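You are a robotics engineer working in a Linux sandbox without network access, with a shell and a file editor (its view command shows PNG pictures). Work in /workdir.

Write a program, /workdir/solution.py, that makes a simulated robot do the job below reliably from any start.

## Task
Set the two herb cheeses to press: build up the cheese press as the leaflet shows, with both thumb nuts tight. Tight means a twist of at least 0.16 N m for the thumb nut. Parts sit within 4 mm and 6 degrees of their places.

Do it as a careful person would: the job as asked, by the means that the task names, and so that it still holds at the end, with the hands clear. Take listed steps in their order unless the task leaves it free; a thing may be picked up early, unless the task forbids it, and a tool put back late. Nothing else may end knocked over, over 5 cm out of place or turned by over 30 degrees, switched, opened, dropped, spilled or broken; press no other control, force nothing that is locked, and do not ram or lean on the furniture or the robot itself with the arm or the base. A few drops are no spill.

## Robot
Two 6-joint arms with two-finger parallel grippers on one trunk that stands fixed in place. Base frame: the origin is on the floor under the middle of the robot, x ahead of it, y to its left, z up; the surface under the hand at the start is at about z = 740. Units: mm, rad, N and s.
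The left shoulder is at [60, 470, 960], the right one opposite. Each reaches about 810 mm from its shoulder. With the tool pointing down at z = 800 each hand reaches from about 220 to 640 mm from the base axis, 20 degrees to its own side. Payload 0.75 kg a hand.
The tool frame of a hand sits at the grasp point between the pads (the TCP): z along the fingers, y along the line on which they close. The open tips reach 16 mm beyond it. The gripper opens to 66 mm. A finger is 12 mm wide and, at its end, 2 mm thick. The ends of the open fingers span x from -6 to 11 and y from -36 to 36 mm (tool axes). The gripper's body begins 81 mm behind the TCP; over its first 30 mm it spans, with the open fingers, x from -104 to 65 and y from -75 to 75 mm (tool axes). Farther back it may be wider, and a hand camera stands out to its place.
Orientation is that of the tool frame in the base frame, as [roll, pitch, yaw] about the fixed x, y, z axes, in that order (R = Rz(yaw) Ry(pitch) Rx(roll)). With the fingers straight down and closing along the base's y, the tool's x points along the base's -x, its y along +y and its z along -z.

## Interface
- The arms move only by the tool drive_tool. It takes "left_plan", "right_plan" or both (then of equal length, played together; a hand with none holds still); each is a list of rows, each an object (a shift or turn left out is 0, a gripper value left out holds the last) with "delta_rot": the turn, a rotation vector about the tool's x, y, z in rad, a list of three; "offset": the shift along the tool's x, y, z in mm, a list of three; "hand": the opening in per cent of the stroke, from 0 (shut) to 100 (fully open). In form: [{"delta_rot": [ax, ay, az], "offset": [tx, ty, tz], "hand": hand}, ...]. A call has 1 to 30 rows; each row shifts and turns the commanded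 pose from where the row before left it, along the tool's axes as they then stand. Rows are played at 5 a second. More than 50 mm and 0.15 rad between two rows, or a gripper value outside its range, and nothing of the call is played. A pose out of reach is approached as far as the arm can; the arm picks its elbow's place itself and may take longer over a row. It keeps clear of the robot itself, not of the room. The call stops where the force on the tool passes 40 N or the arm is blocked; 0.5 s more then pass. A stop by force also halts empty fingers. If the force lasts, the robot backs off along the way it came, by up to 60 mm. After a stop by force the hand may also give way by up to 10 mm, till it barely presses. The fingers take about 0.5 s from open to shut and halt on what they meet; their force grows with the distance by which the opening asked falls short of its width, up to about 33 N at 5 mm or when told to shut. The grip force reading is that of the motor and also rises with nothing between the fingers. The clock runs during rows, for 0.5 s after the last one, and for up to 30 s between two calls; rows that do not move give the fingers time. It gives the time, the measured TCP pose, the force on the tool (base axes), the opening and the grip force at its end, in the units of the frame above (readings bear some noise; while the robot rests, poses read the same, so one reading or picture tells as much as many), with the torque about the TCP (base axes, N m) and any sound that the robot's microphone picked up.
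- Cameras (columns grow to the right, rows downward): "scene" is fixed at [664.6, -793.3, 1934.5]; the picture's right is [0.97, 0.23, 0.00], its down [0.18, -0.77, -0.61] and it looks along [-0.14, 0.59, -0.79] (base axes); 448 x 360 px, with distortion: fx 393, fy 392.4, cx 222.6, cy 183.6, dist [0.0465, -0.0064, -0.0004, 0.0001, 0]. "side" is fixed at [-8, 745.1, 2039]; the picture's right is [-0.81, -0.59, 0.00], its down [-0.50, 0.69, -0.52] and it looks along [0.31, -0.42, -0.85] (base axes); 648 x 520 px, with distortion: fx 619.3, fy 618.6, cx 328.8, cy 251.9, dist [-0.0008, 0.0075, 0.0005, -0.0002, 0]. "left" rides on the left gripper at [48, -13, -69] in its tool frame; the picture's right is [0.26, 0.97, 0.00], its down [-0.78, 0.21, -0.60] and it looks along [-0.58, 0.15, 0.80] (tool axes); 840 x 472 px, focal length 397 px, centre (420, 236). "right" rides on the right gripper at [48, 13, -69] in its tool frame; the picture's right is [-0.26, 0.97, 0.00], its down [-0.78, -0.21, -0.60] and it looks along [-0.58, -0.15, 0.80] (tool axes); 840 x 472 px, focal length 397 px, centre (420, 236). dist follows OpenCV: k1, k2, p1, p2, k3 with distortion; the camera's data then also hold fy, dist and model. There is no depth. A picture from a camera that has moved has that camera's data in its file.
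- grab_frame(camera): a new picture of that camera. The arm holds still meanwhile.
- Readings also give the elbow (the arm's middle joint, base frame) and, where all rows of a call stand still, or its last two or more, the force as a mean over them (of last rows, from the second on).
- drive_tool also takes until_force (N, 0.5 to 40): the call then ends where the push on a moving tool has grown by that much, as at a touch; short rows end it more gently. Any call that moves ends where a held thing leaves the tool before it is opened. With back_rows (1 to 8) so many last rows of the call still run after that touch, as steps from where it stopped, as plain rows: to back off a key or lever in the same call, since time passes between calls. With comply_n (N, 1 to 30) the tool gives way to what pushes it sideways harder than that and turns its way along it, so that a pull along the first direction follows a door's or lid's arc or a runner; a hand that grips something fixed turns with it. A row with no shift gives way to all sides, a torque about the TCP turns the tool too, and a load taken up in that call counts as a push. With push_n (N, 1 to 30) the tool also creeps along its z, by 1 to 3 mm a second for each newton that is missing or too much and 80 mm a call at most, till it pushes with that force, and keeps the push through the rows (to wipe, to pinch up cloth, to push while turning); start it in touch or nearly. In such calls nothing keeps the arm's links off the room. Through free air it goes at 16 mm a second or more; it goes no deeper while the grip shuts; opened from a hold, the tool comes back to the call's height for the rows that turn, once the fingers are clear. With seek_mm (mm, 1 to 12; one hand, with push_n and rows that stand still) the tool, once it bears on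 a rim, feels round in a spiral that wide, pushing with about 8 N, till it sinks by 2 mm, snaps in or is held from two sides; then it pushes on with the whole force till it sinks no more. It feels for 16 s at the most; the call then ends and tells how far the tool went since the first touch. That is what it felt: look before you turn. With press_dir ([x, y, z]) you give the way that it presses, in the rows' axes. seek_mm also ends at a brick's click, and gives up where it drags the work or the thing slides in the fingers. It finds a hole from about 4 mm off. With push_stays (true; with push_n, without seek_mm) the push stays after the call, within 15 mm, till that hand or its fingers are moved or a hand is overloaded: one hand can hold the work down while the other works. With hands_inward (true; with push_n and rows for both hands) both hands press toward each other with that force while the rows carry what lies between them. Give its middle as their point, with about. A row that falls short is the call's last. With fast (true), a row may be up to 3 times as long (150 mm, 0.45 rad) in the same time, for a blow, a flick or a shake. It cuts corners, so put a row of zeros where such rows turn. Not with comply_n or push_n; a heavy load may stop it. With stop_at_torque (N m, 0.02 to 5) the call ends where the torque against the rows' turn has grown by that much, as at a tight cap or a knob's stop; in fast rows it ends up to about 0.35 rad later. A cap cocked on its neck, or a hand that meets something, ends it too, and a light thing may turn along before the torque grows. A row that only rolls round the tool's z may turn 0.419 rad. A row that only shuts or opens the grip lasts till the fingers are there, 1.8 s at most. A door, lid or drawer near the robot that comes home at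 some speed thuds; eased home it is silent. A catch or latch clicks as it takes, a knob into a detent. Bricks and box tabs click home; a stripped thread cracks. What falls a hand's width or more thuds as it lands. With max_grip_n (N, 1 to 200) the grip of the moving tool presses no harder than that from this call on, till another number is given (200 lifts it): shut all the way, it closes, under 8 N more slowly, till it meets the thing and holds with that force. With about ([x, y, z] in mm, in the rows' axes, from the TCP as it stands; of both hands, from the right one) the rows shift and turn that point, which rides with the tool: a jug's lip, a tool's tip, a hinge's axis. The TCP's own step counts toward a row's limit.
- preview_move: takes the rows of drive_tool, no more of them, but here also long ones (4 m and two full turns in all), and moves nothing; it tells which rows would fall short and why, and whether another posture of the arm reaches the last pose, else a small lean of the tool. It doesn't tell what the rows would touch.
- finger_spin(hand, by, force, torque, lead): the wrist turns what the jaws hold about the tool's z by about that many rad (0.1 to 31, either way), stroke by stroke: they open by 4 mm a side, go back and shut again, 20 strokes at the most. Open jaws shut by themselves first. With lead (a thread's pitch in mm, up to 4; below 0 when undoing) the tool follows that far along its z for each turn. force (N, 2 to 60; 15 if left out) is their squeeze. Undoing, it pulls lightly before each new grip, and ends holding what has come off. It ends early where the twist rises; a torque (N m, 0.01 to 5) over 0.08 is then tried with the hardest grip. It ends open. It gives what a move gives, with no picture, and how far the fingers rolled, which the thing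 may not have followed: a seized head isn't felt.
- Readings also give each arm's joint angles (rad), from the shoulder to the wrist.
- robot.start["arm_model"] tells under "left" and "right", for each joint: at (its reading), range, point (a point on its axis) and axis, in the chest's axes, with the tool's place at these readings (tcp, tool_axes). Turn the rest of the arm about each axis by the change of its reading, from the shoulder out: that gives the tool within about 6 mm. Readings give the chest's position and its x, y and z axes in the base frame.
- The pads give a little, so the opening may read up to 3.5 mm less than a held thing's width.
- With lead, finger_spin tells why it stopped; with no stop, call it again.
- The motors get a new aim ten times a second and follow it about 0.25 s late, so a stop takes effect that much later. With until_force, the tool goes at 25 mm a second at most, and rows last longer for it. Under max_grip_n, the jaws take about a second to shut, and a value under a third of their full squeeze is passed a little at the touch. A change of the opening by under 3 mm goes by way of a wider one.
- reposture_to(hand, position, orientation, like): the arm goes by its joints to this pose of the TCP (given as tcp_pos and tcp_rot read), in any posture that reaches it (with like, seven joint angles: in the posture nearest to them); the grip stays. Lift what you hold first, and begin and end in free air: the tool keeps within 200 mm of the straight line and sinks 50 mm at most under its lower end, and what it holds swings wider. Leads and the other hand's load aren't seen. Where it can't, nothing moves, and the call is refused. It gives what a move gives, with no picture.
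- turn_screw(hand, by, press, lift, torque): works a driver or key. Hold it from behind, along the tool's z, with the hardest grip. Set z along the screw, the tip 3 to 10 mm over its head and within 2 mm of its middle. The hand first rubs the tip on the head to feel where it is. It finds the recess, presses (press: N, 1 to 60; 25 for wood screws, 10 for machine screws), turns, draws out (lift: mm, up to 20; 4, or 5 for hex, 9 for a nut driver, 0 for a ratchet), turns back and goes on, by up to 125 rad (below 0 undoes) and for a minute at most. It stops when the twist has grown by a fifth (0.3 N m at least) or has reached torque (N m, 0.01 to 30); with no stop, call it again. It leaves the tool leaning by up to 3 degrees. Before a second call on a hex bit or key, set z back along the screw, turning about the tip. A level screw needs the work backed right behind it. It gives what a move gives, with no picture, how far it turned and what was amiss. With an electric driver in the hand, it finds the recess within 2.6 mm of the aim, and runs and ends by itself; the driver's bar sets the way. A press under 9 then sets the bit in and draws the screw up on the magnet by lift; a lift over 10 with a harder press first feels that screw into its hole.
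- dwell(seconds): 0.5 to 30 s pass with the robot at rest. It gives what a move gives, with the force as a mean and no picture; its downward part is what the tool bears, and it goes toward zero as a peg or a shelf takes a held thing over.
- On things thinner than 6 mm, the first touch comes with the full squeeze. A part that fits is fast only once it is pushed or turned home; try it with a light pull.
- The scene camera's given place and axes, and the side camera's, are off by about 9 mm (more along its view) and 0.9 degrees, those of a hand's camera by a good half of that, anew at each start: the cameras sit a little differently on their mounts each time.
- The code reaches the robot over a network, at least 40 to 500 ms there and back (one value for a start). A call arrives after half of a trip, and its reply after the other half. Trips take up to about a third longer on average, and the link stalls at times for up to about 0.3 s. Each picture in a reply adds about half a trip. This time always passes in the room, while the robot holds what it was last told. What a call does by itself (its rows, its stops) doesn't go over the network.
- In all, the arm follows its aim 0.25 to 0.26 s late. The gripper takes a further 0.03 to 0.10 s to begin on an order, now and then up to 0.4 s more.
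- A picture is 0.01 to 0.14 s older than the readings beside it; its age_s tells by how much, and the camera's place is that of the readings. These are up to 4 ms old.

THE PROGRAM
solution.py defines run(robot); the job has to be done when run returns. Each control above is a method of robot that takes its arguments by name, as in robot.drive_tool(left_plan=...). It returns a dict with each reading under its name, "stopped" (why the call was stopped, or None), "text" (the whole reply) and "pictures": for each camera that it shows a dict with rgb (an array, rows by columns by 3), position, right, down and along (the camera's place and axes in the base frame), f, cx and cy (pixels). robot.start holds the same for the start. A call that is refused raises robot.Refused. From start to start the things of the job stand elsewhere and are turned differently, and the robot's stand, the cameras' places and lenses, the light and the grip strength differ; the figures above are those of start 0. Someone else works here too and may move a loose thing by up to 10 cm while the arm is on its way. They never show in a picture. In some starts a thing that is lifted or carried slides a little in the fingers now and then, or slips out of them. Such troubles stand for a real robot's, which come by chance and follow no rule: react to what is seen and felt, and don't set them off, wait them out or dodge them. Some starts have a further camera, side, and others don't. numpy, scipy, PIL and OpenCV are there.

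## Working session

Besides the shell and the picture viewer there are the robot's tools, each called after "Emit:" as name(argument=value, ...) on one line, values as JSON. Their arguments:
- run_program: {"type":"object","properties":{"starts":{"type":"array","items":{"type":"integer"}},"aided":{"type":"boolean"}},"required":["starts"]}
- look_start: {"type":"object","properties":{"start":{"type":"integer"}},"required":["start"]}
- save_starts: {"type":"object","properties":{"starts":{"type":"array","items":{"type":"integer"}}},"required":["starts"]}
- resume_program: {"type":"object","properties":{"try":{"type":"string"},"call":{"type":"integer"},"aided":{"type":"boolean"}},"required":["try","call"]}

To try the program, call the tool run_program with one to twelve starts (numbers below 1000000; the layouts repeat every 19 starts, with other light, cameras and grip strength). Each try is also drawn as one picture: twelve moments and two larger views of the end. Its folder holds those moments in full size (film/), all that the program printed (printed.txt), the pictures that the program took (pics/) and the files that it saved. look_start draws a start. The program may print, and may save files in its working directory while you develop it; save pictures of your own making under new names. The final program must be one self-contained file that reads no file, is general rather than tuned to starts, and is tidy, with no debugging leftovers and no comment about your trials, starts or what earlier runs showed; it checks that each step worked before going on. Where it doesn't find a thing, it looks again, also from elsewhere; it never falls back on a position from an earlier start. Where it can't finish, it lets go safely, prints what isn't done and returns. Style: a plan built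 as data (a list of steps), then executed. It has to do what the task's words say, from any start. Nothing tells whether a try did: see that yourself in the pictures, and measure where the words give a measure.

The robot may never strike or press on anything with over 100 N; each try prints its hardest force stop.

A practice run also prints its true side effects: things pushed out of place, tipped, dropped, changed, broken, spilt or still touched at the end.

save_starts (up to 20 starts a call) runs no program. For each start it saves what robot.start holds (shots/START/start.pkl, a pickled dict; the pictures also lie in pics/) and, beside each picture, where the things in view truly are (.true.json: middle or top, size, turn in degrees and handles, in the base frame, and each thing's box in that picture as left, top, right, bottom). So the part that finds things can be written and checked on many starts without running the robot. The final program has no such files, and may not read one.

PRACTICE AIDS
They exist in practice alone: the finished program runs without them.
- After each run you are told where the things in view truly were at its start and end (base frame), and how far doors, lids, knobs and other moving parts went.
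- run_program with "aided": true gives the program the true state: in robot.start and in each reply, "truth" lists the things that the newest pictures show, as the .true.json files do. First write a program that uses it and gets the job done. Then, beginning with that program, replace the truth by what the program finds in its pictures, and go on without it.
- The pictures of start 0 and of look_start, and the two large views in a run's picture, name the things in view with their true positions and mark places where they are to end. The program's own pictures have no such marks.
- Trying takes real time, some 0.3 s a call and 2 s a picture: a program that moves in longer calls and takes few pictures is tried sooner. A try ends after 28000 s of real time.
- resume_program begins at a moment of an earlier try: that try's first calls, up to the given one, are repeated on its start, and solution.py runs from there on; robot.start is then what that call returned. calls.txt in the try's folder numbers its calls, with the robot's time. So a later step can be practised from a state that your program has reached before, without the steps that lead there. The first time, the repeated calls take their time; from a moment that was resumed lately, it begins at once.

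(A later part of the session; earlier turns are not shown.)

```bash
cd /workdir/dev; cat src/c_vision.py
```

```text
# ---------------------------------------------------------------------------- pictures

FOCAL, CENTRE, SIZE = 397.1, np.array([419.5, 235.5]), np.array([840, 472])

# Colours as the log of red and of blue over green, taken against the table's.
SHADES = [  # name, middle, spread, range of the log of brightness
    ("table", (0.0, 0.0), (0.04, 0.06), (-1.3, 9)), ("pale", (0.16, 0.08), (0.04, 0.07), (-0.6, 9)),
    ("dark", (0.15, 0.12), (0.1, 0.1), (-9, -0.6)), ("red", (1.3, -0.15), (0.28, 0.2), (-9, 9)),
    ("tan", (0.41, -0.32), (0.07, 0.16), (-1.4, 9)), ("tan", (0.38, -1.2), (0.1, 0.3), (-1.8, 9)),
    ("blue", (-0.8, 0.62), (0.22, 0.08), (-9, 9)), ("blue", (-0.36, 0.85), (0.16, 0.14), (-9, 9)),
]
COLOURS = ["pale", "dark", "red", "tan", "blue"]
LABEL = {name: number for number, name in enumerate(["table", *COLOURS, "unseen"])}
TABLE_TINT = np.array([-0.115, -0.15, 5.2])


def pixels_of(points):
    """Pixels of points that are given in the camera's frame."""
    return points[..., :2] / np.maximum(points[..., 2:], 1.0) * FOCAL + CENTRE


def rays_of(camera, pixels):
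    return np.c_[(pixels - CENTRE) / FOCAL, np.ones(len(pixels))] @ camera[:3, :3].T


def on_level(camera, pixels, height):
    """Where the pixels' rays meet a level plane."""
    rays = rays_of(camera, pixels)
    return camera[:3, 3] + rays * (height - camera[2, 3]) / np.minimum(rays[:, 2:], -1e-3)


def lookup(image, pixels):
    columns, rows = (np.clip(np.rint(pixels[..., i]).astype(int), 0, SIZE[i] - 1) for i in (0, 1))
    return image[rows, columns]


def paint(mask, points, value):
    """Fill the convex hull of points that are given in the camera's frame."""
    points = points[points[:, 2] > 4]
    if len(points) > 2:
        cv2.fillConvexPoly(mask, cv2.convexHull(pixels_of(points).round().astype(np.int32)), value)


def profiles(image, pixels, normals, steps):
    grid = (pixels[:, None] + normals[:, None] * steps[None, :, None]).astype(np.float32)
    return cv2.remap(image, grid[..., 0], grid[..., 1], cv2.INTER_LINEAR, borderMode=cv2.BORDER_REPLICATE)


def peaks(strength, steps, windows, least):
    """The strongest peak near the middle of each row, and whether it is a real one."""
    best = (strength * np.exp(-0.5 * (steps / windows[:, None]) ** 2)
            * (abs(steps) <= windows[:, None] + 0.5))[:, 1:-1].argmax(1) + 1
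    before, top, after = (strength[np.arange(len(best)), best + i] for i in (-1, 0, 1))
    fine = np.clip(0.5 * (before - after) / np.minimum(before - 2 * top + after, -1e-6), -1, 1)
    return steps[best] + fine * (steps[1] - steps[0]), (top > least) & (top >= np.maximum(before, after))


class Picture:
    """A hand camera's picture with its colour labels and the arm's readings at that moment."""

    def __init__(self, rgb, joints, opening, tint):
        self.joints, self.opening = joints, opening
        self.image = cv2.GaussianBlur(rgb.astype(np.float32), (0, 0), 0.7)
        red, green, blue = cv2.split(np.log(self.image + 8))
        tones = [red - green, blue - green, green]
        sparse = np.stack([tone[::4, ::4].ravel() for tone in tones], 1)
        for spread in (0.08, 0.05):
            like = (norm(sparse[:, :2] - tint[:2], axis=1) < spread) & (abs(sparse[:, 2] - tint[2]) < 0.5)
            if like.sum() > 1200:
                tint = np.median(sparse[like], 0)
        self.tint = tint
        reds, blues, light = (tone - np.float32(level) for tone, level in zip(tones, tint))
        misfit = np.stack([abs(reds - middle[0]) / spread[0] + abs(blues - middle[1]) / spread[1]
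                           + np.float32(50) * ((light < least) | (light > most))
                           for _, middle, spread, (least, most) in SHADES])
        self.labels = np.array([LABEL[shade[0]] for shade in SHADES], np.uint8)[misfit.argmin(0)]

    def mask_fingers(self, mount):
        mask = np.zeros_like(self.labels)
        for piece in finger_pieces(self.opening):
            paint(mask, apply(inv(mount), piece), 1)
        mask = cv2.dilate(mask, np.ones((9, 9), np.uint8))
        mask[:3] = mask[-3:] = mask[:, :3] = mask[:, -3:] = 1
        self.labels[mask > 0] = LABEL["unseen"]

    def sharp_edges(self, pixels, normals, windows):
        """Offsets along the normals to the nearest change of colour or brightness."""
        steps = np.arange(-windows.max() - 1.5, windows.max() + 1.6, 0.5)
        shades = profiles(self.image, pixels, normals, steps)
        change = shades[:, 2:] - shades[:, :-2]
        return peaks(norm(change - 0.6 * change.mean(2, keepdims=True), axis=2), steps[1:-1], windows, 2.5)

    def colour_edges(self, pixels, normals, windows, colours):
        """Offsets along the normals to the nearest place where a colour ends."""
        steps = np.arange(-round(windows.max()) - 4.5, round(windows.max()) + 5)
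        labels = lookup(self.labels, pixels[:, None] + normals[:, None] * steps[None, :, None])
        inside = labels == colours[:, None]
        outside = np.where(labels == LABEL["table"], 1, 0.7 * (~inside & (labels != LABEL["unseen"])))
        count = len(steps) - 5
        strength = (sum(inside[:, i:i + count] for i in range(3)) * sum(outside[:, i:i + count] for i in range(3, 6)))
        return peaks(strength / 9, steps[2:-3] + 0.5, windows, 0.4)


def robust_step(slopes, offsets, scale, information, pull):
    """One Gauss-Newton step that discounts outliers, with the information that results.
    Columns of the slopes beyond the state are biases of unit spread, which are eliminated."""
    size = len(pull)
    prior = np.eye(slopes.shape[1])
    prior[:size, :size] = information
    step, pull = np.zeros(len(prior)), np.pad(pull, (0, len(prior) - size))
    for _ in range(4):
        weights = 0.3 / (scale ** 2 + (offsets - slopes @ step) ** 2)
        total = prior + slopes.T @ (slopes * weights[:, None])
        step = np.linalg.solve(total, slopes.T @ (weights * offsets) + pull)
    return step[:size], total[:size, :size] - total[:size, size:] @ inv(total[size:, size:]) @ total[size:, :size]


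def in_picture(camera, points, normals):
    """Pixels of edge points, the edges' normals there, and pixels per mm of the points' motion."""
    local, across = (points - camera[:3, 3]) @ camera[:3, :3], normals @ camera[:3, :2]
    gain = FOCAL / np.maximum(local[:, 2], 1) / np.maximum(norm(across, axis=1), 1e-3)
    return pixels_of(local), unit(across), normals * gain[:, None]


def motion_slopes(points, gradients, origin, axes):
    """Pixels per mm and per rad of a shift and a turn about the origin, given in these axes."""
    return np.c_[gradients @ axes, cross(points - origin, gradients) @ axes]


def find_mount(pictures, nominal):
    """The camera's true place on the hand, from the outlines of the open fingers."""
    lines = np.array([[(7.8, 2.2, 16.5), (14.2, 15.7, -15)], [(-2, 0, 16.5), (7.8, 0, 16.5)],
                      [(-2, 0, 16.5), (-13.2, 3, -15)]]) + (0, pictures[0].opening / 2, 0)
    lines = np.vstack([lines, lines * (1, -1, 1)])
    points = np.vstack([np.linspace(*line, 16)[1:-1] for line in lines])
    along = np.repeat(lines[:, 1] - lines[:, 0], 14, 0)
    core = np.repeat([lines[:3].mean((0, 1)), lines[3:].mean((0, 1))], 42, 0)
    brightness = np.median([picture.image.max(2) for picture in pictures], 0)
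    information = np.diag(np.r_[4, 4, 11, [0.45 * DEG] * 3] ** -2.0)
    results = []
    for x, y, depth in corners((-5, 5), (-5, 5), (-22, -7, 7, 20)):
        error = np.array([x, y, depth, 0, 0, 0])
        for window in (45, 30, 16, 8, 4, 2, 2):
            mount = nominal @ frame(error[:3], error[3:])
            normals = unit(cross(along, points - mount[:3, 3]))
            normals *= np.sign(((points - core) * normals).sum(1))[:, None]
            pixels, across, gradients = in_picture(mount, points, normals)
            steps = np.arange(-window - 1.5, window + 1.6, 0.5)
            shades = profiles(brightness, pixels, across, steps)
            offsets, found = peaks(shades[:, 2:] - shades[:, :-2], steps[1:-1], np.full(len(points), window), 8)
            slopes = -motion_slopes(points, gradients, mount[:3, 3], mount[:3, :3])
            error += robust_step(slopes[found], offsets[found], max(window / 4, 0.3), information,
                                 -information @ error)[0]
        results.append(((found & (abs(offsets) < 1)).sum(), nominal @ frame(error[:3], error[3:])))
    find_mount.dbg = sorted(r[0] for r in results)[::-1]  #dbg
    return max(results, key=lambda result: result[0])[1]


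def blobs_of(mask):
    """The contours of a mask's patches, without specks and threads."""
    mask = cv2.morphologyEx(mask.astype(np.uint8), cv2.MORPH_CLOSE, np.ones((3, 3), np.uint8))
    mask = cv2.morphologyEx(mask, cv2.MORPH_OPEN, np.ones((5, 5), np.uint8))
    contours = cv2.findContours(mask, cv2.RETR_EXTERNAL, cv2.CHAIN_APPROX_NONE)[0]
    return [contour[:, 0].astype(np.float32) for contour in contours if len(contour) >= 20]


def landmarks(picture, camera):
    """Kind and middle pixel of each patch that is wholly in view and has the size of a known thing."""
    cut = cv2.dilate((picture.labels == LABEL["unseen"]).astype(np.uint8), np.ones((7, 7), np.uint8))
    marks = []
    for colour in COLOURS:
        for blob in blobs_of(picture.labels == LABEL[colour]):
            ground = on_level(camera, blob, TABLE).astype(np.float32)
            moments = cv2.moments(ground[:, :2].copy())
            middle = np.array([moments["m10"], moments["m01"], TABLE * moments["m00"]]) / max(moments["m00"], 1)
            if lookup(cut, blob).mean() > 0.05 or norm(middle - camera[:3, 3]) > 750:
                continue
            misfits = {}
            for name, kind in KINDS.items():
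                if kind.colour == colour:
                    shape = pixels_of(apply(inv(camera), kind.prisms[0].vertices + middle)).astype(np.float32)
                    misfits[name] = abs(np.log(cv2.contourArea(cv2.convexHull(shape)) / cv2.contourArea(blob)))
            if min(misfits.values()) < 0.5:
                marks.append((min(misfits, key=misfits.get), pixels_of(apply(inv(camera), middle))))
    return marks


def bare_outline(kind, pose, camera):
    """Pixels and normals of the line along which a thing of this kind would meet its background."""
    eye = apply(inv(pose), camera[:3, 3])
    prisms = [prism for prism in KINDS[kind].prisms if not prism.faint]
    pieces = []
    for prism in prisms:
        points, normals, keep = prism.edges(eye)
        for other in prisms:
            if other is not prism:
                keep &= ~other.hides(eye, eye + 3 * (points - eye))
        pieces.append(np.c_[points, normals][keep])
    pieces = np.vstack(pieces)
    pixels, across, _ = in_picture(camera, apply(pose, pieces[:, :3]), pieces[:, 3:] @ pose[:3, :3].T)
    keep = thinned(pixels, max(2, np.ptp(pixels, axis=0).sum() / 45))
    return pixels[keep], across[keep]


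def thinned(pixels, spacing):
    """Picks points of a run so that they lie about that many pixels apart."""
    length = np.r_[0, np.cumsum(norm(np.diff(pixels, axis=0), axis=1))]
    return np.diff(length // spacing, prepend=-1) > 0


def contrast(labels, colour, pixels, across, slack):
    """For each point of an outline: how well it parts the colour from a background, 0 to 1."""
    inner, outer = (lookup(labels, pixels + sign * slack * across) for sign in (-1, 1))
    background = np.full(len(LABEL), 0.55)
    background[[LABEL["table"], LABEL["dark"]]] = 1, 0.85
    background[LABEL[colour]] = 0
    seen = (inner != LABEL["unseen"]) & (outer != LABEL["unseen"])
    return np.where(seen, (inner == LABEL[colour]) * background[outer], 0.35)


def slack_for(kind, camera, point):
    """How many pixels an outline may be off in a rough match."""
    size = np.sqrt(np.prod(np.ptp(KINDS[kind].prisms[0].rim[:, :2], axis=0)))
    return max(2.5, 0.06 * size * FOCAL / apply(inv(camera), point)[2])


def score_of(kind, pose, labels, camera):
    return contrast(labels, KINDS[kind].colour, *bare_outline(kind, pose, camera),
                    slack_for(kind, camera, pose[:3, 3])).mean()


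def match(kind, rest, labels, camera, blob):
    """The best score and pose of a thing of this kind, lying in its rest pose, on a blob of pixels."""
    colour, prism = KINDS[kind].colour, KINDS[kind].prisms[0]
    height = apply(rest, prism.middle)[2]
    ground = on_level(camera, blob, height)
    heading = cv2.minAreaRect(ground[:, :2].astype(np.float32))[2] * DEG
    lying = abs(rest[2, 2]) < 0.9
    turns = np.arange(24) * np.pi / 12 if lying else [0, np.pi / 2] if KINDS[kind].turns else [0]
    trials = [(ground.mean(0), heading + turn) for turn in turns]
    slack = slack_for(kind, camera, ground.mean(0))
    reach, step = np.minimum(np.ptp(blob, axis=0) / 2, 14 * slack) + slack, slack
    for swing in (7 * DEG, 3 * DEG, 1.5 * DEG, 0):
        shifts = corners(*(np.arange(-(side // step), side // step + 1) * step for side in reach), (0,))[:, :2]
        results = []
        for middle, heading in trials:
            pose = frame(middle * (1, 1, 0), (0, 0, heading)) @ rest
            pixels, across = bare_outline(kind, pose, camera)
            scores = contrast(labels, colour, pixels + shifts[:, None], across, slack).mean(1)
            pixel = pixels_of(apply(inv(camera), middle)) + shifts[scores >= scores.max() - 0.01].mean(0)
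            results.append((scores.max(), on_level(camera, pixel[None], height)[0], heading))
        score, middle, heading = max(results, key=lambda result: result[0])
        if score < 0.35:
            break
        trials = [(middle, heading + turn) for turn in ((0, -swing, swing) if len(turns) > 1 else (0,))]
        reach, step = (2 * slack, 2 * slack), slack / 2
    return score, frame(middle * (1, 1, 0), (0, 0, heading)) @ rest
```

```bash
cd /workdir/dev; cat src/d_world.py
```

```text
# ---------------------------------------------------------------------------- the arms' geometry

SHOULDERS = {"left": np.array([60.0, 470.0, 960.0]), "right": np.array([60.0, -470.0, 960.0])}
MOUNTS = {"left": frame((48, -13, -69), np.radians([-31.13, -23.9, 72.39])),
          "right": frame((48, 13, -69), np.radians([-25.68, -33.25, 100.75]))}
UPPER_ARM, FOREARM, HAND = np.array([59.55, 0, 300]), 300.0, 199.7
JOINT_AXES = np.eye(3)[[2, 1, 1, 2, 1, 2]]
JOINT_SHIFTS = np.array([(0, 0, 0), (0, 0, 0), UPPER_ARM, UP * FOREARM, (0, 0, 0), (0, 0, 0)])


def joint_frames(side, joints):
    frames = [frame(SHOULDERS[side])]
    for shift, axis, angle in zip(JOINT_SHIFTS, JOINT_AXES, joints):
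        frames.append(frames[-1] @ frame(shift, axis * angle))
    return frames[1:]


def forward(side, joints):
    return joint_frames(side, joints)[-1] @ rise(HAND)


def backward(side, poses):
    """The joint angles for tool poses, elbow up; a pose out of reach gets a straight arm."""
    x, y, z = (poses[..., :3, 3] - HAND * poses[..., :3, 2] - SHOULDERS[side]).T
    upper, kink = norm(UPPER_ARM), np.arctan2(UPPER_ARM[0], UPPER_ARM[2])
    bend = np.arccos(np.clip((x * x + y * y + z * z - upper ** 2 - FOREARM ** 2) / (2 * upper * FOREARM), -1, 1))
    waist = np.arctan2(y, x)
    lean = np.arctan2(np.hypot(x, y), z) - kink - np.arctan2(FOREARM * np.sin(bend), upper + FOREARM * np.cos(bend))
    forearm = Rotation.from_euler("ZY", np.transpose([waist, lean + bend + kink])).as_matrix()
    hand = np.swapaxes(forearm, -1, -2) @ poses[..., :3, :3]
    return np.transpose([waist, lean, bend + kink, np.arctan2(hand[..., 1, 2], hand[..., 0, 2]),
                         np.arccos(np.clip(hand[..., 2, 2], -1, 1)), np.arctan2(hand[..., 2, 1], -hand[..., 2, 0])])


class Chain:
    """An arm's geometry with what is known of its errors: the offsets of its joint readings, of its
    shoulder and of its tool, and a small remainder at the tool that changes with the posture."""
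    SPREAD = np.r_[np.array([2, 1, 1, 4, 2, 3.5]) * DEG,
                   [4, 4, 2], np.repeat([0.12 * DEG, 1.2, 0.25 * DEG, 0.4, 0.07 * DEG], 3)]
    SIZE, REMAINDER = len(SPREAD), slice(18, None)

    def __init__(self, side):
        self.side, self.mount, self.tint = side, MOUNTS[side], TABLE_TINT
        self.errors = np.zeros(self.SIZE)
        self.joints = self.joints_at_look = np.zeros(6)

    def prior(self):
        """The errors' covariance: the tool may be degrees off, but its tips only some millimetres."""
        joints = backward(self.side, frame(SHOULDERS[self.side] + (520, 0, -140), (0, np.pi, 0)))
        tips = np.array([forward(self.side, joints + step)[:3, 3] for step in 1e-4 * np.eye(6)])
        slopes = np.pad((tips - forward(self.side, joints)[:3, 3]) / 1e-4, ((0, self.SIZE - 6), (0, 0)))
        return inv(np.diag(self.SPREAD ** -2.0) + slopes @ slopes.T / 3.0 ** 2)

    def misfits(self):
        """The displacements of the shoulder and of the tool."""
        tool = self.errors[12:18] + self.errors[self.REMAINDER]
        return frame(self.errors[6:9]) @ about(SHOULDERS[self.side], self.errors[9:12]), frame(tool[:3], tool[3:])

    def pose_at(self, joints):
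        shoulder, tool = self.misfits()
        return shoulder @ forward(self.side, joints + self.errors[:6]) @ tool

    def pose(self):
        return self.pose_at(self.joints)

    def camera(self):
        return self.pose() @ self.mount

    def joints_for(self, pose):
        """What the joints read when the tool truly has this pose."""
        shoulder, tool = self.misfits()
        return backward(self.side, inv(shoulder) @ pose @ inv(tool)) - self.errors[:6]

    def wrist(self, poses):
        """Where the wrist is, from the shoulder, when the tool has these poses."""
        return poses[..., :3, 3] - HAND * poses[..., :3, 2] - SHOULDERS[self.side] - self.errors[6:9]

    def slopes(self, points, gradients):
        """Pixels per unit of each error, for points that stand still in the room."""
        frames = joint_frames(self.side, self.joints + self.errors[:6])
        joints = [cross(points - at[:3, 3], gradients) @ (at[:3, :3] @ axis) for at, axis in zip(frames, JOINT_AXES)]
        pose = self.pose()
        tool = motion_slopes(points, gradients, pose[:3, 3], pose[:3, :3])
        return -np.c_[np.transpose(joints), motion_slopes(points, gradients, SHOULDERS[self.side], np.eye(3)),
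                      tool, tool]

    def shift(self, step):
        self.errors = self.errors + step


def align_roughly(views):
    """Set the offsets of the arms' joints and shoulders so that the landmarks of all views fall together."""
    arms, seen = list(dict.fromkeys(arm for arm, _ in views)), []
    for arm, picture in views:
        arm.joints = picture.joints
        seen.append(landmarks(picture, arm.camera()))
    names = [(view, kind) for view, marks in enumerate(seen) for kind, _ in marks]
    pairs = np.array([(i, j) for (i, first), (j, second) in itertools.combinations(enumerate(names), 2)
                      if first[0] != second[0] and first[1] == second[1]], int).reshape(-1, 2)

    def gaps(offsets):
        spots = []
        for arm, own in zip(arms, offsets.reshape(-1, 8)):
            arm.errors = np.pad(own, (0, Chain.SIZE - 8))
        for (arm, picture), marks in zip(views, seen):
            arm.joints = picture.joints
            camera = arm.camera()
            spots += [on_level(camera, pixel[None], TABLE + KINDS[kind].prisms[0].middle[2])[0, :2]
                      for kind, pixel in marks]
        return np.subtract(*np.reshape(spots, (-1, 2))[pairs.T]).ravel()

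    information = inv(block_diag(*(arm.prior()[:8, :8] for arm in arms)))
    offsets = np.zeros(len(information))
    for scale in np.geomspace(45, 5, 14):
        now = gaps(offsets)
        slopes = np.transpose([gaps(offsets + step) - now for step in 1e-4 * np.eye(len(offsets))]) / 1e-4
        weights = np.repeat((1 + (norm(now.reshape(-1, 2), axis=1) / scale) ** 2) ** -2.0, 2) / scale ** 2
        offsets -= np.linalg.solve(information + slopes.T @ (slopes * weights[:, None]),
                                   slopes.T @ (weights * now) + information @ offsets)
    gaps(offsets)


# ---------------------------------------------------------------------------- what is where

ON_TABLE = np.array([40, 40, 0.2, 0.15 * DEG, 0.15 * DEG, 20 * DEG])
SHIFTED = np.array([15, 15, 0, 0, 0, 10 * DEG])
PERCHED = np.array([40, 40, 5, 5 * DEG, 5 * DEG, 20 * DEG])  # a cheese may stand on the slate or on its edge

# The share of a thing's outline that was in view, and the shares of that part which lay on an
# edge, had the thing's colour inside, and had another colour outside as well.
Sighting = namedtuple("Sighting", "share sharp coloured distinct")
UNSEEN = Sighting(0, 0, 0, 0)
FAINT, BORE, OUTER = range(3)
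NEAR = 680.0  # things farther from the camera are neither entered nor struck off


def overlap(kind, pose, other_kind, other_pose):
    """Whether two things of one colour would take up much the same room."""
    first, second = KINDS[kind].prisms[0], KINDS[other_kind].prisms[0]
    between = inv(pose) @ other_pose
    return KINDS[kind].colour == KINDS[other_kind].colour and min(
        first.distance(apply(between, second.middle)), second.distance(apply(inv(between), first.middle))) < 8


class Thing:
    """A part. Its parent is None in the room, the base once it is fitted, an arm while it is held."""

    def __init__(self, kind):
        self.kind, self.prisms = kind, KINDS[kind].prisms
        self.local = self.parent = None
        self.sighting, self.evidence, self.pinned = UNSEEN, 0.0, False

    def pose(self):
        return self.local if self.parent is None else self.parent.pose() @ self.local

    def shift(self, step):
        self.local = nudged(self.local, step)

    def seen(self):
        """Whether the last picture showed it where it is thought to be."""
        return self.sighting.share > 0.08 and self.sighting.coloured > 0.7 and self.sighting.sharp > 0.4


class World:
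    """One Kalman filter over the arms' errors and the poses of all things, fed by their outlines."""

    def __init__(self, arms):
        self.arms, self.things = arms, []
        self.covariance = None
        self.forget()

    def forget(self):
        self.things = []
        self.covariance = block_diag(*(arm.prior() for arm in self.arms))

    def block(self, member):
        if member in self.arms:
            start = Chain.SIZE * self.arms.index(member)
            return slice(start, start + Chain.SIZE)
        start = Chain.SIZE * len(self.arms) + 6 * self.things.index(member)
        return slice(start, start + 6)

    def drop(self, thing):
        block = self.block(thing)
        self.covariance = np.delete(np.delete(self.covariance, block, 0), block, 1)
        self.things.remove(thing)

    def put(self, thing, pose, spread, parent=None, pivot=None):
        """Enter a thing at a pose, in place of what was known of it."""
        if thing in self.things:
            self.drop(thing)
        thing.parent, thing.local = parent, pose if parent is None else inv(parent.pose()) @ pose
        self.things.append(thing)
        self.covariance = np.pad(self.covariance, (0, 6))
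        self.doubt(thing, spread, pivot)

    def doubt(self, thing, spread, pivot=None):
        """Add uncertainty to a thing's pose, in its parent's axes; turns are about the pivot."""
        root = np.diag(np.array(spread, float))
        if pivot is not None:
            root[:3, 3:] = cross(root[3:, 3:], thing.local[:3, 3] - pivot).T
        self.covariance[self.block(thing), self.block(thing)] += root @ root.T

    def loose(self, kind):
        """The things of a kind that stand about, the best attested first."""
        return sorted((thing for thing in self.things if thing.kind == kind and thing.parent is None),
                      key=lambda thing: -thing.evidence)

    def in_view(self, camera):
        shown = []
        for thing in self.things:
            local = apply(inv(camera) @ thing.pose(), np.vstack([prism.vertices[::4] for prism in thing.prisms]))
            inside = (abs(pixels_of(local) - CENTRE) < SIZE / 2).all(1) & (local[:, 2] > 10)
            if inside.any() and local[inside, 2].min() < 750:
                shown.append(thing)
        return shown

    def outlines(self, camera, picture):
        """For each thing in view: its visible edge points and normals in its own frame, their roles,
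        and the share of its outline that they make up."""
        shown, eye = self.in_view(camera), camera[:3, 3]
        bodies = [(index, thing.pose(), prism) for index, thing in enumerate(shown) for prism in thing.prisms]
        pieces = []
        for number, (index, pose, prism) in enumerate(bodies):
            points, normals, outer = prism.edges(apply(inv(pose), eye))
            placed = apply(pose, points)
            pixels = pixels_of((placed - eye) @ camera[:3, :3])
            roles = np.where(prism.faint, FAINT, np.where(outer, OUTER, BORE))
            pieces.append(np.c_[points, normals, placed, roles, np.tile((index, number), (len(points), 1)),
                                lookup(picture.labels, pixels) != LABEL["unseen"]][thinned(pixels, 3.5)])
        if not pieces:
            return {}
        table = np.vstack(pieces)
        placed, roles, owners, numbers, visible = table[:, 6:9], *table[:, 9:12].T, table[:, 12] > 0
        for number, (_, pose, prism) in enumerate(bodies):
            tested = visible & (numbers != number)
            visible[tested] = ~prism.hides(apply(inv(pose), eye), apply(inv(pose), placed[tested]))
        outlines = {}
        for index, thing in enumerate(shown):
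            own = visible & (owners == index)
            if (own & (roles > FAINT)).sum() > 5 or own.sum() > 20:
                share = visible[(owners == index) & (roles > FAINT)].mean()
                outlines[thing] = table[own, :3], table[own, 3:6], roles[own], share
        return outlines

    def measure(self, arm, picture, outlines, window):
        """How far the picture's edges lie from the outlines, and how that changes with the state."""
        owners = np.repeat(np.arange(len(outlines)), [len(outline[2]) for outline in outlines.values()])
        poses = np.array([thing.pose() for thing in outlines])[owners]
        points, normals, roles = (np.concatenate(column) for column in list(zip(*outlines.values()))[:3])
        points = np.einsum("nij,nj->ni", poses[:, :3, :3], points) + poses[:, :3, 3]
        pixels, across, gradients = in_picture(arm.camera(), points, np.einsum("nij,nj->ni", poses[:, :3, :3], normals))
        slopes = np.zeros((len(points), len(self.covariance)))
        slopes[:, self.block(arm)] = arm.slopes(points, gradients)
        for index, member in enumerate(outlines):
            own = owners == index
            while isinstance(member, Thing):
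                axes = np.eye(3) if member.parent is None else member.parent.pose()[:3, :3]
                slopes[own, self.block(member)] = motion_slopes(points[own], gradients[own], member.pose()[:3, 3], axes)
                member = member.parent
            if member is arm:
                slopes[own, self.block(arm)] = 0
        windows = np.clip(3 * np.sqrt(((slopes @ self.covariance) * slopes).sum(1)) + 1, 2, window)
        offsets, found = picture.sharp_edges(pixels, across, np.minimum(windows, 6))
        colours, wide = np.array([LABEL[KINDS[thing.kind].colour] for thing in outlines])[owners], windows > 6
        if wide.any():
            offsets[wide], found[wide] = picture.colour_edges(pixels[wide], across[wide], windows[wide], colours[wide])
            found &= ~wide | (roles == OUTER)
        inside, outside = (lookup(picture.labels, pixels + step * across) == colours for step in (-2.5, 2.5))
        biases = np.zeros((len(points), len(outlines), 3))
        biases[np.arange(len(points)), owners] = (np.c_[1.5 * (roles != BORE), across]
                                                  * np.hypot(0.2, 0.08 * norm(gradients, axis=1))[:, None])
        for index, (thing, outline) in enumerate(outlines.items()):
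            solid, outer = (owners == index) & (roles > FAINT), (owners == index) & (roles == OUTER)
            thing.sighting = UNSEEN if not outer.any() else Sighting(
                outline[3], (found & (abs(offsets) < 1.3))[solid].mean(), inside[outer].mean(),
                (inside & ~outside)[outer].mean())
        self.dbg = owners, roles, offsets, found, gradients, points  #dbg
        return np.c_[slopes, biases.reshape(len(points), -1)][found], offsets[found]

    def fit(self, arm, picture, widest):
        """Move the estimate till the outlines lie on the picture's edges."""
        total = information = inv(self.covariance)
        moved = np.zeros(len(self.covariance))
        for thing in self.things:
            thing.sighting = UNSEEN
        for windows in ([size for size in (36, 26, 18) if size <= widest], (12, 8, 5), (3, 2, 2)):
            outlines = self.outlines(arm.camera(), picture) if windows else {}
            for window in windows if outlines else ():
                step, total = robust_step(*self.measure(arm, picture, outlines, window), max(window / 4, 0.6),
                                          information, -information @ moved)
                moved += step
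                for member in self.arms + self.things:
                    member.shift(step[self.block(member)])
        covariance = inv(total)
        self.covariance = (covariance + covariance.T) / 2

    def snapshot(self):
        return self.covariance.copy(), [arm.errors for arm in self.arms], {thing: thing.local for thing in self.things}

    def restore(self, snapshot):
        self.covariance, self.things = snapshot[0].copy(), list(snapshot[2])
        for arm, errors in zip(self.arms, snapshot[1]):
            arm.errors = errors
        for thing, local in snapshot[2].items():
            thing.local = local

    def unexplained(self, camera, picture, known):
        """The labels without the known things, and the pixels of the work area that are clear of these."""
        covered, area = np.zeros_like(picture.labels), np.zeros_like(picture.labels)
        for thing in known:
            for prism in thing.prisms:
                paint(covered, apply(inv(camera) @ thing.pose(), prism.vertices), 1)
        spots = apply(inv(camera), corners(*(np.linspace(*span, 30) for span in WORK_AREA.T), (TABLE + 10,)))
        paint(area, spots[spots[:, 2] > 30], 1)
        labels = np.where(covered > 0, np.uint8(LABEL["unseen"]), picture.labels)
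        return labels, (area > 0) & (cv2.dilate(covered, np.ones((7, 7), np.uint8)) == 0)

    def discover(self, camera, labels, free):
        """Score, pose and kind of each thing in the free part of a picture."""
        finds = []
        for colour in COLOURS:
            for blob in blobs_of((labels == LABEL[colour]) & free):
                ground = on_level(camera, blob, TABLE + 10)
                if norm(ground.mean(0) - camera[:3, 3]) > NEAR:
                    continue
                area = cv2.contourArea(ground[:, :2].astype(np.float32))
                matches = [(*match(kind, rise(TABLE), labels, camera, blob), kind) for kind in KINDS
                           if KINDS[kind].colour == colour
                           and 0.35 < area / np.prod(np.ptp(KINDS[kind].prisms[0].rim[:, :2], axis=0)) < 9]
                if matches:
                    finds.append(max(matches, key=lambda found: found[0]))
        return [found for found in finds if found[0] > 0.72]

    def age(self, arm):
        """Let the remainder of the arm's error fade with the way that it has gone since it last looked."""
        kept = min(0.9, np.exp(-norm(arm.joints - arm.joints_at_look) / 0.4))
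        remainder = np.arange(len(self.covariance))[self.block(arm)][Chain.REMAINDER]
        self.covariance[remainder] *= kept
        self.covariance[:, remainder] *= kept
        self.covariance[remainder, remainder] += (1 - kept ** 2) * Chain.SPREAD[Chain.REMAINDER] ** 2
        arm.errors, arm.joints_at_look = arm.errors.copy(), arm.joints
        arm.errors[Chain.REMAINDER] *= kept

    def doubtful(self, camera):
        """The loose things whose outline did not suit the last picture."""
        return [thing for thing in self.things if thing.parent is None and not thing.pinned and thing.sighting.share > 0.35
                and norm(thing.pose()[:3, 3] - camera[:3, 3]) < NEAR
                and (thing.sighting.distinct < 0.65 or thing.sighting.sharp < 0.3)]

    def observe(self, arm, picture, widest=12):
        """Take in a picture: refine what is known, drop what is gone, add what is new."""
        arm.joints = picture.joints
        self.age(arm)
        before = self.snapshot()
        self.fit(arm, picture, widest)
        camera = arm.camera()
        doubtful = {thing: thing.sighting for thing in self.doubtful(camera)}
        if doubtful:
            self.restore(before)
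            for thing in doubtful:
                self.doubt(thing, SHIFTED)
            self.fit(arm, picture, 36)
            bettered = [thing for thing, was in doubtful.items() if thing.sighting.distinct > max(was.distinct, 0.6) + 0.1]
            self.restore(before)
            for thing in bettered:
                self.doubt(thing, SHIFTED)
            before, widest = self.snapshot(), 36 if bettered else widest
            self.fit(arm, picture, widest)
        doubtful = self.doubtful(camera)
        gone = [thing for thing in doubtful if thing.sighting.share > 0.55 and (
            thing.sighting.coloured < 0.2 or thing.evidence < 1 and thing.sighting.distinct < 0.35)]
        new = []
        labels, free = self.unexplained(camera, picture, set(self.in_view(camera)) - set(doubtful))
        for score, pose, kind in self.discover(camera, labels, free):
            rivals = [thing for thing in self.things if overlap(thing.kind, thing.pose(), kind, pose)]
            if all(thing in doubtful and (thing.kind == kind or thing.evidence < 1 or thing in gone)
                   and score_of(thing.kind, thing.pose(), labels, camera) < score - 0.1 for thing in rivals):
                gone += [thing for thing in rivals if thing not in gone]
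                new.append((kind, pose))
        if gone or new:
            self.restore(before)
            for thing in gone:
                self.drop(thing)
            for kind, pose in new:
                self.put(Thing(kind), pose, PERCHED if kind == "cheese" else ON_TABLE)
            self.fit(arm, picture, max(widest, 18))
        for thing in self.things:
            thing.evidence += thing.sighting.share * (thing.sighting.sharp + thing.sighting.distinct - 1)
```

```bash
cd /workdir/dev; cat src/e_planning.py src/f_arm.py
```

```text
# ---------------------------------------------------------------------------- room to move

CELL, MAP_CORNER, MAP_SHAPE = 2.0, np.array([0.0, -900.0]), (480, 900)
FINGERTIP = np.array([3.0, 0.0, 13.0])  # the point that the fingertips pinch
HAND_PIECES = [corners((-24, 22), (-75, 75), (-81, -111)), corners((20, 65), (-32, 32), (-58, -95)),
               corners((-104, -20), (-24, 24), (-98, -135)), corners((-40, 45), (-50, 50), (-111, -225))]


def skin(points, spacing):
    """Points all over the convex hull of the given ones."""
    faces = []
    for a, b, c in points[ConvexHull(points).simplices]:
        count = int(max(norm(b - a), norm(c - a), norm(c - b)) / spacing) + 1
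        i, j = np.triu_indices(count + 1)
        faces.append(a + np.outer(i, b - a) / count + np.outer(count - j, c - a) / count)
    faces = np.vstack(faces)
    return np.vstack([points, faces[np.unique(np.rint(faces / spacing), axis=0, return_index=True)[1]]])


@functools.lru_cache(None)
def hand_skin(opening):
    return np.vstack([skin(piece, 4) for piece in finger_pieces(opening)] + [skin(piece, 7) for piece in HAND_PIECES])


def forearm_skin(arm, pose):
    """Points on the underside of the forearm when the tool has this pose."""
    elbow, wrist = (at[:3, 3] for at in joint_frames(arm.side, arm.joints_for(pose))[2:4])
    across = np.outer(np.linspace(-45, 45, 12), unit(cross(wrist - elbow, UP))) - 45 * UP
    return (np.linspace(elbow, wrist, 36)[:, None] + across).reshape(-1, 3)


def cells_of(points):
    cells = np.rint((points[..., :2] - MAP_CORNER) / CELL).astype(np.int32)
    return np.clip(cells, 0, np.subtract(MAP_SHAPE, 1))


def disc(radius):
    return cv2.getStructuringElement(cv2.MORPH_ELLIPSE, (2 * round(radius / CELL) + 1,) * 2)


class Clutter:
    """Where the bare table has been seen, and where something that is no part, such as the leaflet."""
    SPOTS = corners(*(corner + CELL * np.arange(0, size, 2) for corner, size in zip(MAP_CORNER, MAP_SHAPE)), (TABLE,))

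    def __init__(self):
        self.bare, self.foreign = np.zeros((2, len(self.SPOTS)), bool)

    def add(self, world, camera, picture):
        labels, free = world.unexplained(camera, picture, world.in_view(camera))
        local = apply(inv(camera), self.SPOTS)
        near = np.flatnonzero((local[:, 2] > 30) & (norm(local, axis=1) < 900))
        pixels = pixels_of(local[near])
        self.bare[near] |= lookup(labels, pixels) == LABEL["table"]
        self.foreign[near] |= lookup(free & (labels != LABEL["unseen"]), pixels)

    def as_map(self, flags):
        return flags.reshape(MAP_SHAPE[0] // 2, -1).repeat(2, 0).repeat(2, 1).astype(np.uint8)

    def heights(self):
        """A small unknown patch counts as a stray part, a large one as tall as the leaflet."""
        unknown = cv2.morphologyEx(self.as_map(self.foreign & ~self.bare), cv2.MORPH_OPEN, disc(8))
        unknown[:cells_of(WORK_AREA[0] + 40)[0]] = unknown[:, self.as_map(self.bare).sum(0) * CELL < 200] = 0
        _, patches, stats, _ = cv2.connectedComponentsWithStats(unknown)
        large = stats[:, cv2.CC_STAT_AREA] * CELL ** 2 > 9000
        heights = (unknown * np.where(large, 270, 50)[patches]).astype(np.float32)
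        heights[:cells_of(WORK_AREA[0] - 10)[0]] = 110  # the slab that carries the arms
        return heights


class Terrain:
    """The height of everything on the table, grown by several margins."""
    MARGINS = (2, 4, 6, 10, 16, 24)

    def __init__(self, things, heights):
        for thing in things:
            pose = thing.pose()
            for prism in thing.prisms:
                layer, outline = np.zeros_like(heights), apply(pose, prism.vertices)
                cv2.fillConvexPoly(layer, cv2.convexHull(cells_of(outline)[:, ::-1].copy()), outline[:, 2].max() - TABLE)
                if prism.cavity and tilt_of(pose) < 10 * DEG:
                    floor = apply(pose, prism.cavity.rim + UP * prism.cavity.low)
                    cv2.fillPoly(layer, [cells_of(floor)[:, ::-1].copy()], floor[:, 2].max() - TABLE)
                np.maximum(heights, layer, out=heights)
        self.taken = heights > 0
        self.grown = np.stack([TABLE + cv2.dilate(heights + np.float32(margin) * self.taken, disc(margin))
                               for margin in self.MARGINS], -1)

    def shortfalls(self, points):
        """For each margin, how far the points would have to rise to keep it."""
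        rows, columns = cells_of(points).T
        return (self.grown[rows, columns] - points[:, 2:]).max(0)

    def clearance(self, points):
        return max((margin for margin, lack in zip(self.MARGINS, self.shortfalls(points)) if lack <= 0), default=0)


# ---------------------------------------------------------------------------- choosing grasps and ways

LONGEST_REACH = 600.0  # from the shoulder to the wrist
JOINT_RANGES = np.array([[-2.0, -1.5, 0.3, -2.6, 0.3, -2.95], [2.0, 1.15, 2.8, 2.6, 2.1, 2.95]])
TILTS = np.array([0, 12, -12, 22, -22, 31, -31, 39, -39, 46, -46]) * DEG

# A grip: the pinched point in the part's frame, the heading at which the jaws close across it,
# the width between the jaws, a lean of the hand towards one jaw, and a cost.
Grip = namedtuple("Grip", "point heading width lean cost", defaults=(0, 0))
GRIPS = {
    "tray": [Grip((0, 43.5, 11), heading, 3) for heading in (0, np.pi)]
    + [Grip((83.5, 0, 11), heading, 3, cost=6) for heading in (-np.pi / 2, np.pi / 2)],
    "grid": [Grip((0, 0, 25), np.pi / 2, 8), Grip((0, 0, 25), 0, 30, cost=3)],
    "mould": [Grip((0, 0, 48), 0, 60)],
    "cheese": [Grip((0, 0, 37), 0, 51)],
    "follower": [Grip((0, 0, 30), 0, 26)],
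    "bar": [Grip((0, 0, 9), 0, 32)] + [Grip((0, 0, 10), 0, 32, lean * DEG, abs(lean) / 2) for lean in (-18, -10, 10, 18)],
    "spring": [Grip((0, 0, 25), 0, 17.4)],
    "washer": [Grip((0, 0, 0), 0, 24)],
    "nut": [Grip((0, 0, 9), 0, 31)],
}

PICK_HOVER = 55.0

# A way to hold a part, and a transfer: the tool's pose on the part, and the part's pose at the end.
Way = namedtuple("Way", "arm grip tilt")
Transfer = namedtuple("Transfer", "cost arm grip grasp goal")


def pointing(heading, tilt, lean=0.0):
    """The tool's turn with its fingers down, tilted towards the heading; its camera is at the rear."""
    return spin(heading) @ frame(turn=(0, np.pi - tilt, 0)) @ frame(turn=(lean, 0, 0))


@functools.lru_cache(None)
def grasp_of(grip, tilt):
    """The tool's pose in the part's frame, with the fingertips just above the part's underside at least."""
    grasp = frame(grip.point) @ pointing(grip.heading, tilt, grip.lean) @ frame(-FINGERTIP)
    lowest = apply(grasp, finger_pieces(grip.width)[0]).min(0)[2]
    return rise(max(0.0, 1.2 - lowest)) @ grasp


def gape(grip):
    """The opening with which the fingers come down around a part and leave it."""
    return min(66, round(grip.width) + 12)


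@functools.lru_cache(None)
def symmetries(kind):
    count = KINDS[kind].turns or 24
    return np.array([spin(2 * np.pi * number / count) for number in range(count)])


def roomy_gape(grip, pose, terrain):
    """As wide an opening as the things around leave room for."""
    wider = [min(66, gape(grip) + more) for more in (16, 8)]
    return next((opening for opening in wider if terrain.clearance(apply(pose, hand_skin(opening))) >= 6), gape(grip))


def within_reach(arm, pose, extra=-2):
    """The pose, drawn in towards the shoulder as far as need be."""
    wrist = arm.wrist(pose)
    excess = norm(wrist[:2]) - np.sqrt(max((LONGEST_REACH + extra) ** 2 - wrist[2] ** 2, 0))
    return frame(-max(excess, 0) * unit(wrist * (1, 1, 0))) @ pose


def strain(arm, poses):
    """How awkward these poses are for the arm; infinite where they are out of its range."""
    joints = arm.joints_for(poses)
    stretch = norm(arm.wrist(poses), axis=-1)
    allowed = ((joints > JOINT_RANGES[0]) & (joints < JOINT_RANGES[1])).all(-1) & (stretch < LONGEST_REACH)
    return np.where(allowed, (np.maximum(stretch - 560, 0) / 18) ** 2 + joints ** 2 @ (0, 0, 0, 2, 0, 0.05), np.inf)


def crowding(arm, pose, opening, terrain):
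    """How close the arm comes to things at this pose and on its way down to it; infinite if it touches."""
    points = apply(pose, hand_skin(opening))
    clearance = min(terrain.clearance(points), points[hand_skin(opening)[:, 2] < -30, 2].min() - TABLE - 4)
    if clearance >= 2:
        clearance = min(clearance, 0.6 * terrain.clearance(forearm_skin(arm, pose)))
    for lifted in (rise(height) @ pose for height in (70, 130, 190)):
        if clearance >= 2 and norm(arm.wrist(lifted)) > LONGEST_REACH:
            clearance = min(clearance, terrain.clearance(apply(within_reach(arm, lifted), hand_skin(opening))))
    return 16 / clearance if clearance >= 2 else np.inf


def ways_for(arms, kind):
    return [Way(*way) for way in itertools.product(arms, GRIPS[kind], TILTS)]


def holds(ways, kind, pose, hover, terrain):
    """For each way in which a part can be held at this pose and above it: the cost and the turn to use."""
    found = {}
    for way in ways:
        tools = pose @ symmetries(kind) @ grasp_of(way.grip, way.tilt)
        strains = strain(way.arm, np.vstack([tools, rise(hover) @ tools])).reshape(2, -1).max(0)
        best = (np.inf, 0)
        for number in np.argsort(strains):
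            if strains[number] + 1 >= best[0]:
                break
            best = min(best, (strains[number] + crowding(way.arm, tools[number], gape(way.grip), terrain), number))
        if best[0] < np.inf:
            found[way] = best[0], symmetries(kind)[best[1]]
    return found


def transfer_between(starts, ends, goal):
    """The easiest transfer, given the holds at its start and at its end; None if they share no way."""
    transfers = [Transfer(starts[way][0] + ends[way][0] + way.grip.cost + (way.tilt / (20 * DEG)) ** 2,
                          way.arm, way.grip, starts[way][1] @ grasp_of(way.grip, way.tilt),
                          goal @ ends[way][1] @ inv(starts[way][1])) for way in starts if way in ends]
    return min(transfers, key=lambda transfer: transfer.cost, default=None)


def free_places(kind, terrain, clutter, near):
    """Poses in which a part can stand clear of everything else, the nearest to a point first."""
    room = cv2.morphologyEx(clutter.as_map(clutter.bare), cv2.MORPH_CLOSE, disc(30)) & ~terrain.taken
    room = cv2.distanceTransform(room, cv2.DIST_L2, 5) * CELL
    footprint = np.vstack([KINDS[kind].prisms[0].rim * share for share in (1, 0.5, 0)])
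    places = []
    for spot, heading in itertools.product(corners(np.arange(260, 640, 30), np.arange(-600, 601, 30), (TABLE,)),
                                           np.arange(6) * np.pi / 6 if KINDS[kind].turns else [0]):
        pose = frame(spot, (0, 0, heading))
        space = room[tuple(cells_of(apply(pose, footprint)).T)].min()
        if space > 14:
            places.append((norm(spot[:2] - near[:2]) - 4 * min(space, 45), len(places), pose))
    return [pose for _, _, pose in sorted(places)]


def vantages(arms, spot, distance, terrain, last=None):
    """Arms and tool poses from which the hand camera sees a spot, each from another side than the last."""
    options = []
    for arm, heading, tilt in itertools.product(arms, np.arange(16) * np.pi / 8, np.radians([-25, -10, 5, 20, 35])):
        camera = pointing(heading, tilt) @ arm.mount
        ray = unit(rays_of(camera, np.array([[CENTRE[0], 125]]))[0])
        pose = frame(spot - distance * ray - camera[:3, 3]) @ pointing(heading, tilt)
        cost = strain(arm, pose) + (np.arccos(-ray[2]) / (25 * DEG)) ** 2
        if cost < 12 and terrain.clearance(np.vstack([apply(pose, hand_skin(66)), forearm_skin(arm, pose)])) > 20:
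            options.append([cost, arm, pose])
    pose = last and last.pose()
    while options:
        for option in options if last else ():
            option[0] += 3 * (option[1] is not last) + 8 * max(0, option[2][:3, 1] @ pose[:3, 1])
        _, last, pose = options.pop(int(np.argmin([option[0] for option in options])))
        yield last, pose


def route(arm, goal, terrain, load):
    """Tool poses that lead to the goal: straight up, across as low as is safe, and straight down.
    The load is a set of points that ride with the tool."""
    start, end = arm.joints, arm.joints_for(goal)
    count = 2 + int(max(abs(end - start) / (0.05, 0.06, 0.08, 0.12, 0.1, 0.13)))
    poses = [arm.pose_at(joints) for joints in np.linspace(start, end, count)]
    body = np.vstack([hand_skin(66), hand_skin(20), load])

    def lifted(pose, level):
        return within_reach(arm, rise(level - pose[2, 3]) @ pose)

    levels = np.array([pose[2, 3] for pose in poses])
    for _ in range(3):
        for number, pose in enumerate(lifted(*pair) for pair in zip(poses, levels)):
            points = np.vstack([apply(pose, body), forearm_skin(arm, pose)])
            levels[number] += max(0, terrain.shortfalls(points)[-1] + 12, TABLE + 90 - points[:, 2].min())
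        levels = np.minimum(np.maximum.accumulate(levels), np.maximum.accumulate(levels[::-1])[::-1])
        levels = np.maximum(levels, np.maximum(np.r_[levels[1:], 0], np.r_[0, levels[:-1]]) - 10)

    def leg(pose, level):
        return [lifted(pose, height) for height in np.linspace(pose[2, 3], level, 2 + int(abs(level - pose[2, 3]) / 30))]

    across = [lifted(*pair) for pair in zip(poses, levels)]
    return leg(poses[0], levels[0]) + across[:1] + across + across[-1:] + leg(goal, levels[-1])[:0:-1] + [goal]


# ---------------------------------------------------------------------------- driving an arm

REVERSAL = np.array([0, 0.022, 0.011, 0, 0.005, 0])  # the change in a joint's lag when it turns back
TOUCH = 3.5  # N of upward force, beyond that in free air, that tell of a contact


class Arm(Chain):
    """An arm on the robot. `aim` is the commanded posture; the soft joints trail it."""
    PLAY = np.array([1, 0, 0, 0, 0, 1], bool)  # joints that trail by friction alone, without a load

    def __init__(self, robot, side):
        super().__init__(side)
        self.robot, self.parked, self.adrift = robot, False, True
        self.sag = self.free_lag = np.zeros(6)
        self.read(robot.start)
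        self.aim = self.joints_at_look = self.joints

    def read(self, reply):
        turn = Rotation.from_euler("xyz", reply[f"{self.side}_tcp_rot"]).as_rotvec()
        self.joints = backward(self.side, frame(reply[f"{self.side}_tcp_pos"], turn))
        self.opening = reply[f"{self.side}_opening"]
        self.torque = np.array(reply[f"{self.side}_ft_torque"])
        self.posture = list(reply[f"{self.side}_joint angles"])
        self.force = np.array(reply[f"{self.side}_ft_force"])

    def send(self, rows, **options):
        for first in range(0, len(rows), 30):
            reply = self.robot.drive_tool(**{f"{self.side}_plan": rows[first:first + 30]}, **options)
            self.read(reply)
            if reply["stopped"] or "out of reach" in reply["text"]:
                self.aim, self.adrift = self.joints, True
                raise Setback(f"the {self.side} arm stopped short ({reply['stopped'] or 'out of reach'})")

    def rows_to(self, aims, pace=40.0):
        """The rows that take the aim through these postures."""
        rows = []
        for aim in aims:
            aim = np.maximum(aim, (-9, -9, 0.3, -9, -9, -9))
            step = inv(forward(self.side, self.aim)) @ forward(self.side, aim)
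            turn = turn_of(step)
            count = 1 + int(max(norm(step[:3, 3]) / pace, norm(turn) / 0.145))
            rows += [{"offset": (frame(turn=-turn * done / count)[:3, :3] @ step[:3, 3] / count).tolist(),
                      "delta_rot": (turn / count).tolist()} for done in range(count)]
            self.aim = aim
        return rows

    def anchor(self):
        """Rows only shift the aim, so after the start or a stop it is set outright once, in free air."""
        pose = forward(self.side, self.aim)
        self.read(self.robot.reposture_to(hand=self.side, position=pose[:3, 3].tolist(),
                                          orientation=Rotation.from_matrix(pose[:3, :3]).as_euler("xyz").tolist(),
                                          like=self.posture))
        self.adrift = False

    def follow(self, poses, opening=None):
        rows = self.rows_to([self.joints_for(pose) + self.sag for pose in poses])
        self.send(rows + ([] if opening is None else [jaws(opening)]))

    def learn_sag(self):
        self.sag = self.sag + np.where(self.PLAY, 0, 0.3 * (self.aim - self.joints - self.sag))

    def open_to(self, opening):
        self.send([jaws(opening), {}])

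    def shut(self, force):
        self.send([jaws(0), {}], max_grip_n=force)

    def nudge(self, motion):
        """A short move of the aim. A joint that is stuck in its play gets the push that frees it."""
        aim = self.joints_for(motion @ self.pose_at(self.aim))
        sense = np.sign(aim - self.aim) * (self.PLAY & (abs(aim - self.aim) > 0.0007))
        self.send(self.rows_to([aim + sense * np.maximum(0, 0.004 - sense * (self.aim - self.joints))], pace=12))

    def steer(self, goal, point, step, band):
        """Go down by a step, and correct what is more than the band off the goal's line. Smaller
        errors are left alone, since every correction sets the joints' friction off anew."""
        pose, axes = self.pose(), spin(self.joints[0])[:3, :3]
        gap, turn = (apply(goal, point) - apply(pose, point)) @ axes, turn_of(goal @ inv(pose)) @ axes
        shift = axes @ (gap * (abs(gap) > band) * (0.8, 1, 0)) - step * UP
        self.nudge(frame(shift) @ about(apply(pose, point), axes @ (0.7 * turn * (abs(turn) > 0.008))))

    def lower(self, goal, probes, gate, slack, beyond=0.0):
        """Go straight down to the goal, or beyond it, till something is met; return how far above it
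        the tool ends. At the gate's height, first get the probes (points that ride with the tool)
        within slack of their line."""
        free, lined_up = [], False
        for _ in range(60):
            gaps = apply(self.pose(), probes) - apply(goal, probes)
            height, astray = gaps[:, 2].mean(), norm(gaps[:, :2], axis=1).max()
            trace("lower", height=height, astray=astray, force=self.force)  #dbg
            if not lined_up:
                free.append(self.force[2])
                self.free_lag = self.aim - self.joints
                if height < gate + 1.5:
                    lined_up, slack = astray < slack or height < gate - 2.5, slack * 1.1
            if height < 0.6 - beyond or self.force[2] - np.median(free) > TOUCH:
                break
            if lined_up:
                step = min(np.clip(0.6 * min(height, gate - 4 - height), 3.5, 12), height + beyond + 0.5)
            else:
                step = np.clip(0.6 * (height - gate), 1.5, 30)
            self.steer(goal, probes.mean(0), step, 0.5 if not lined_up else 1 if height > gate - 9 else 2)
        return height

    def relax(self):
        """Take back the push with which the tool bears on something."""
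        self.send(self.rows_to([self.joints + np.where(self.PLAY, 0, self.free_lag)]))

    def lift(self, height):
        """Go straight up after going down, allowing for the joints' friction to reverse."""
        was, lag = self.pose(), np.where(self.PLAY, 0, self.free_lag)
        wanted = [self.joints_for(within_reach(self, rise(part) @ was, 2)) for part in np.linspace(0, height, 5)[1:]]
        lag = lag + REVERSAL * np.tanh((wanted[1] - self.joints) / 0.008)
        self.send(self.rows_to([joints + lag for joints in wanted]))
        trace("lift", moved=(self.pose() - was)[:3, 3] @ spin(self.joints[0])[:3, :3], flip=1e3 * (self.aim - self.joints - self.free_lag), way=1e3 * (wanted[1] - self.joints_for(was)))  #dbg

    def picture(self):
        picture = Picture(self.robot.grab_frame(camera=self.side)["pictures"][self.side]["rgb"],
                          self.joints, self.opening, self.tint)
        self.tint = picture.tint
        return picture


def jaws(opening):
    """A row that only sets the gripper."""
    return {"hand": float(np.clip(opening / 0.66, 0, 100))}
```

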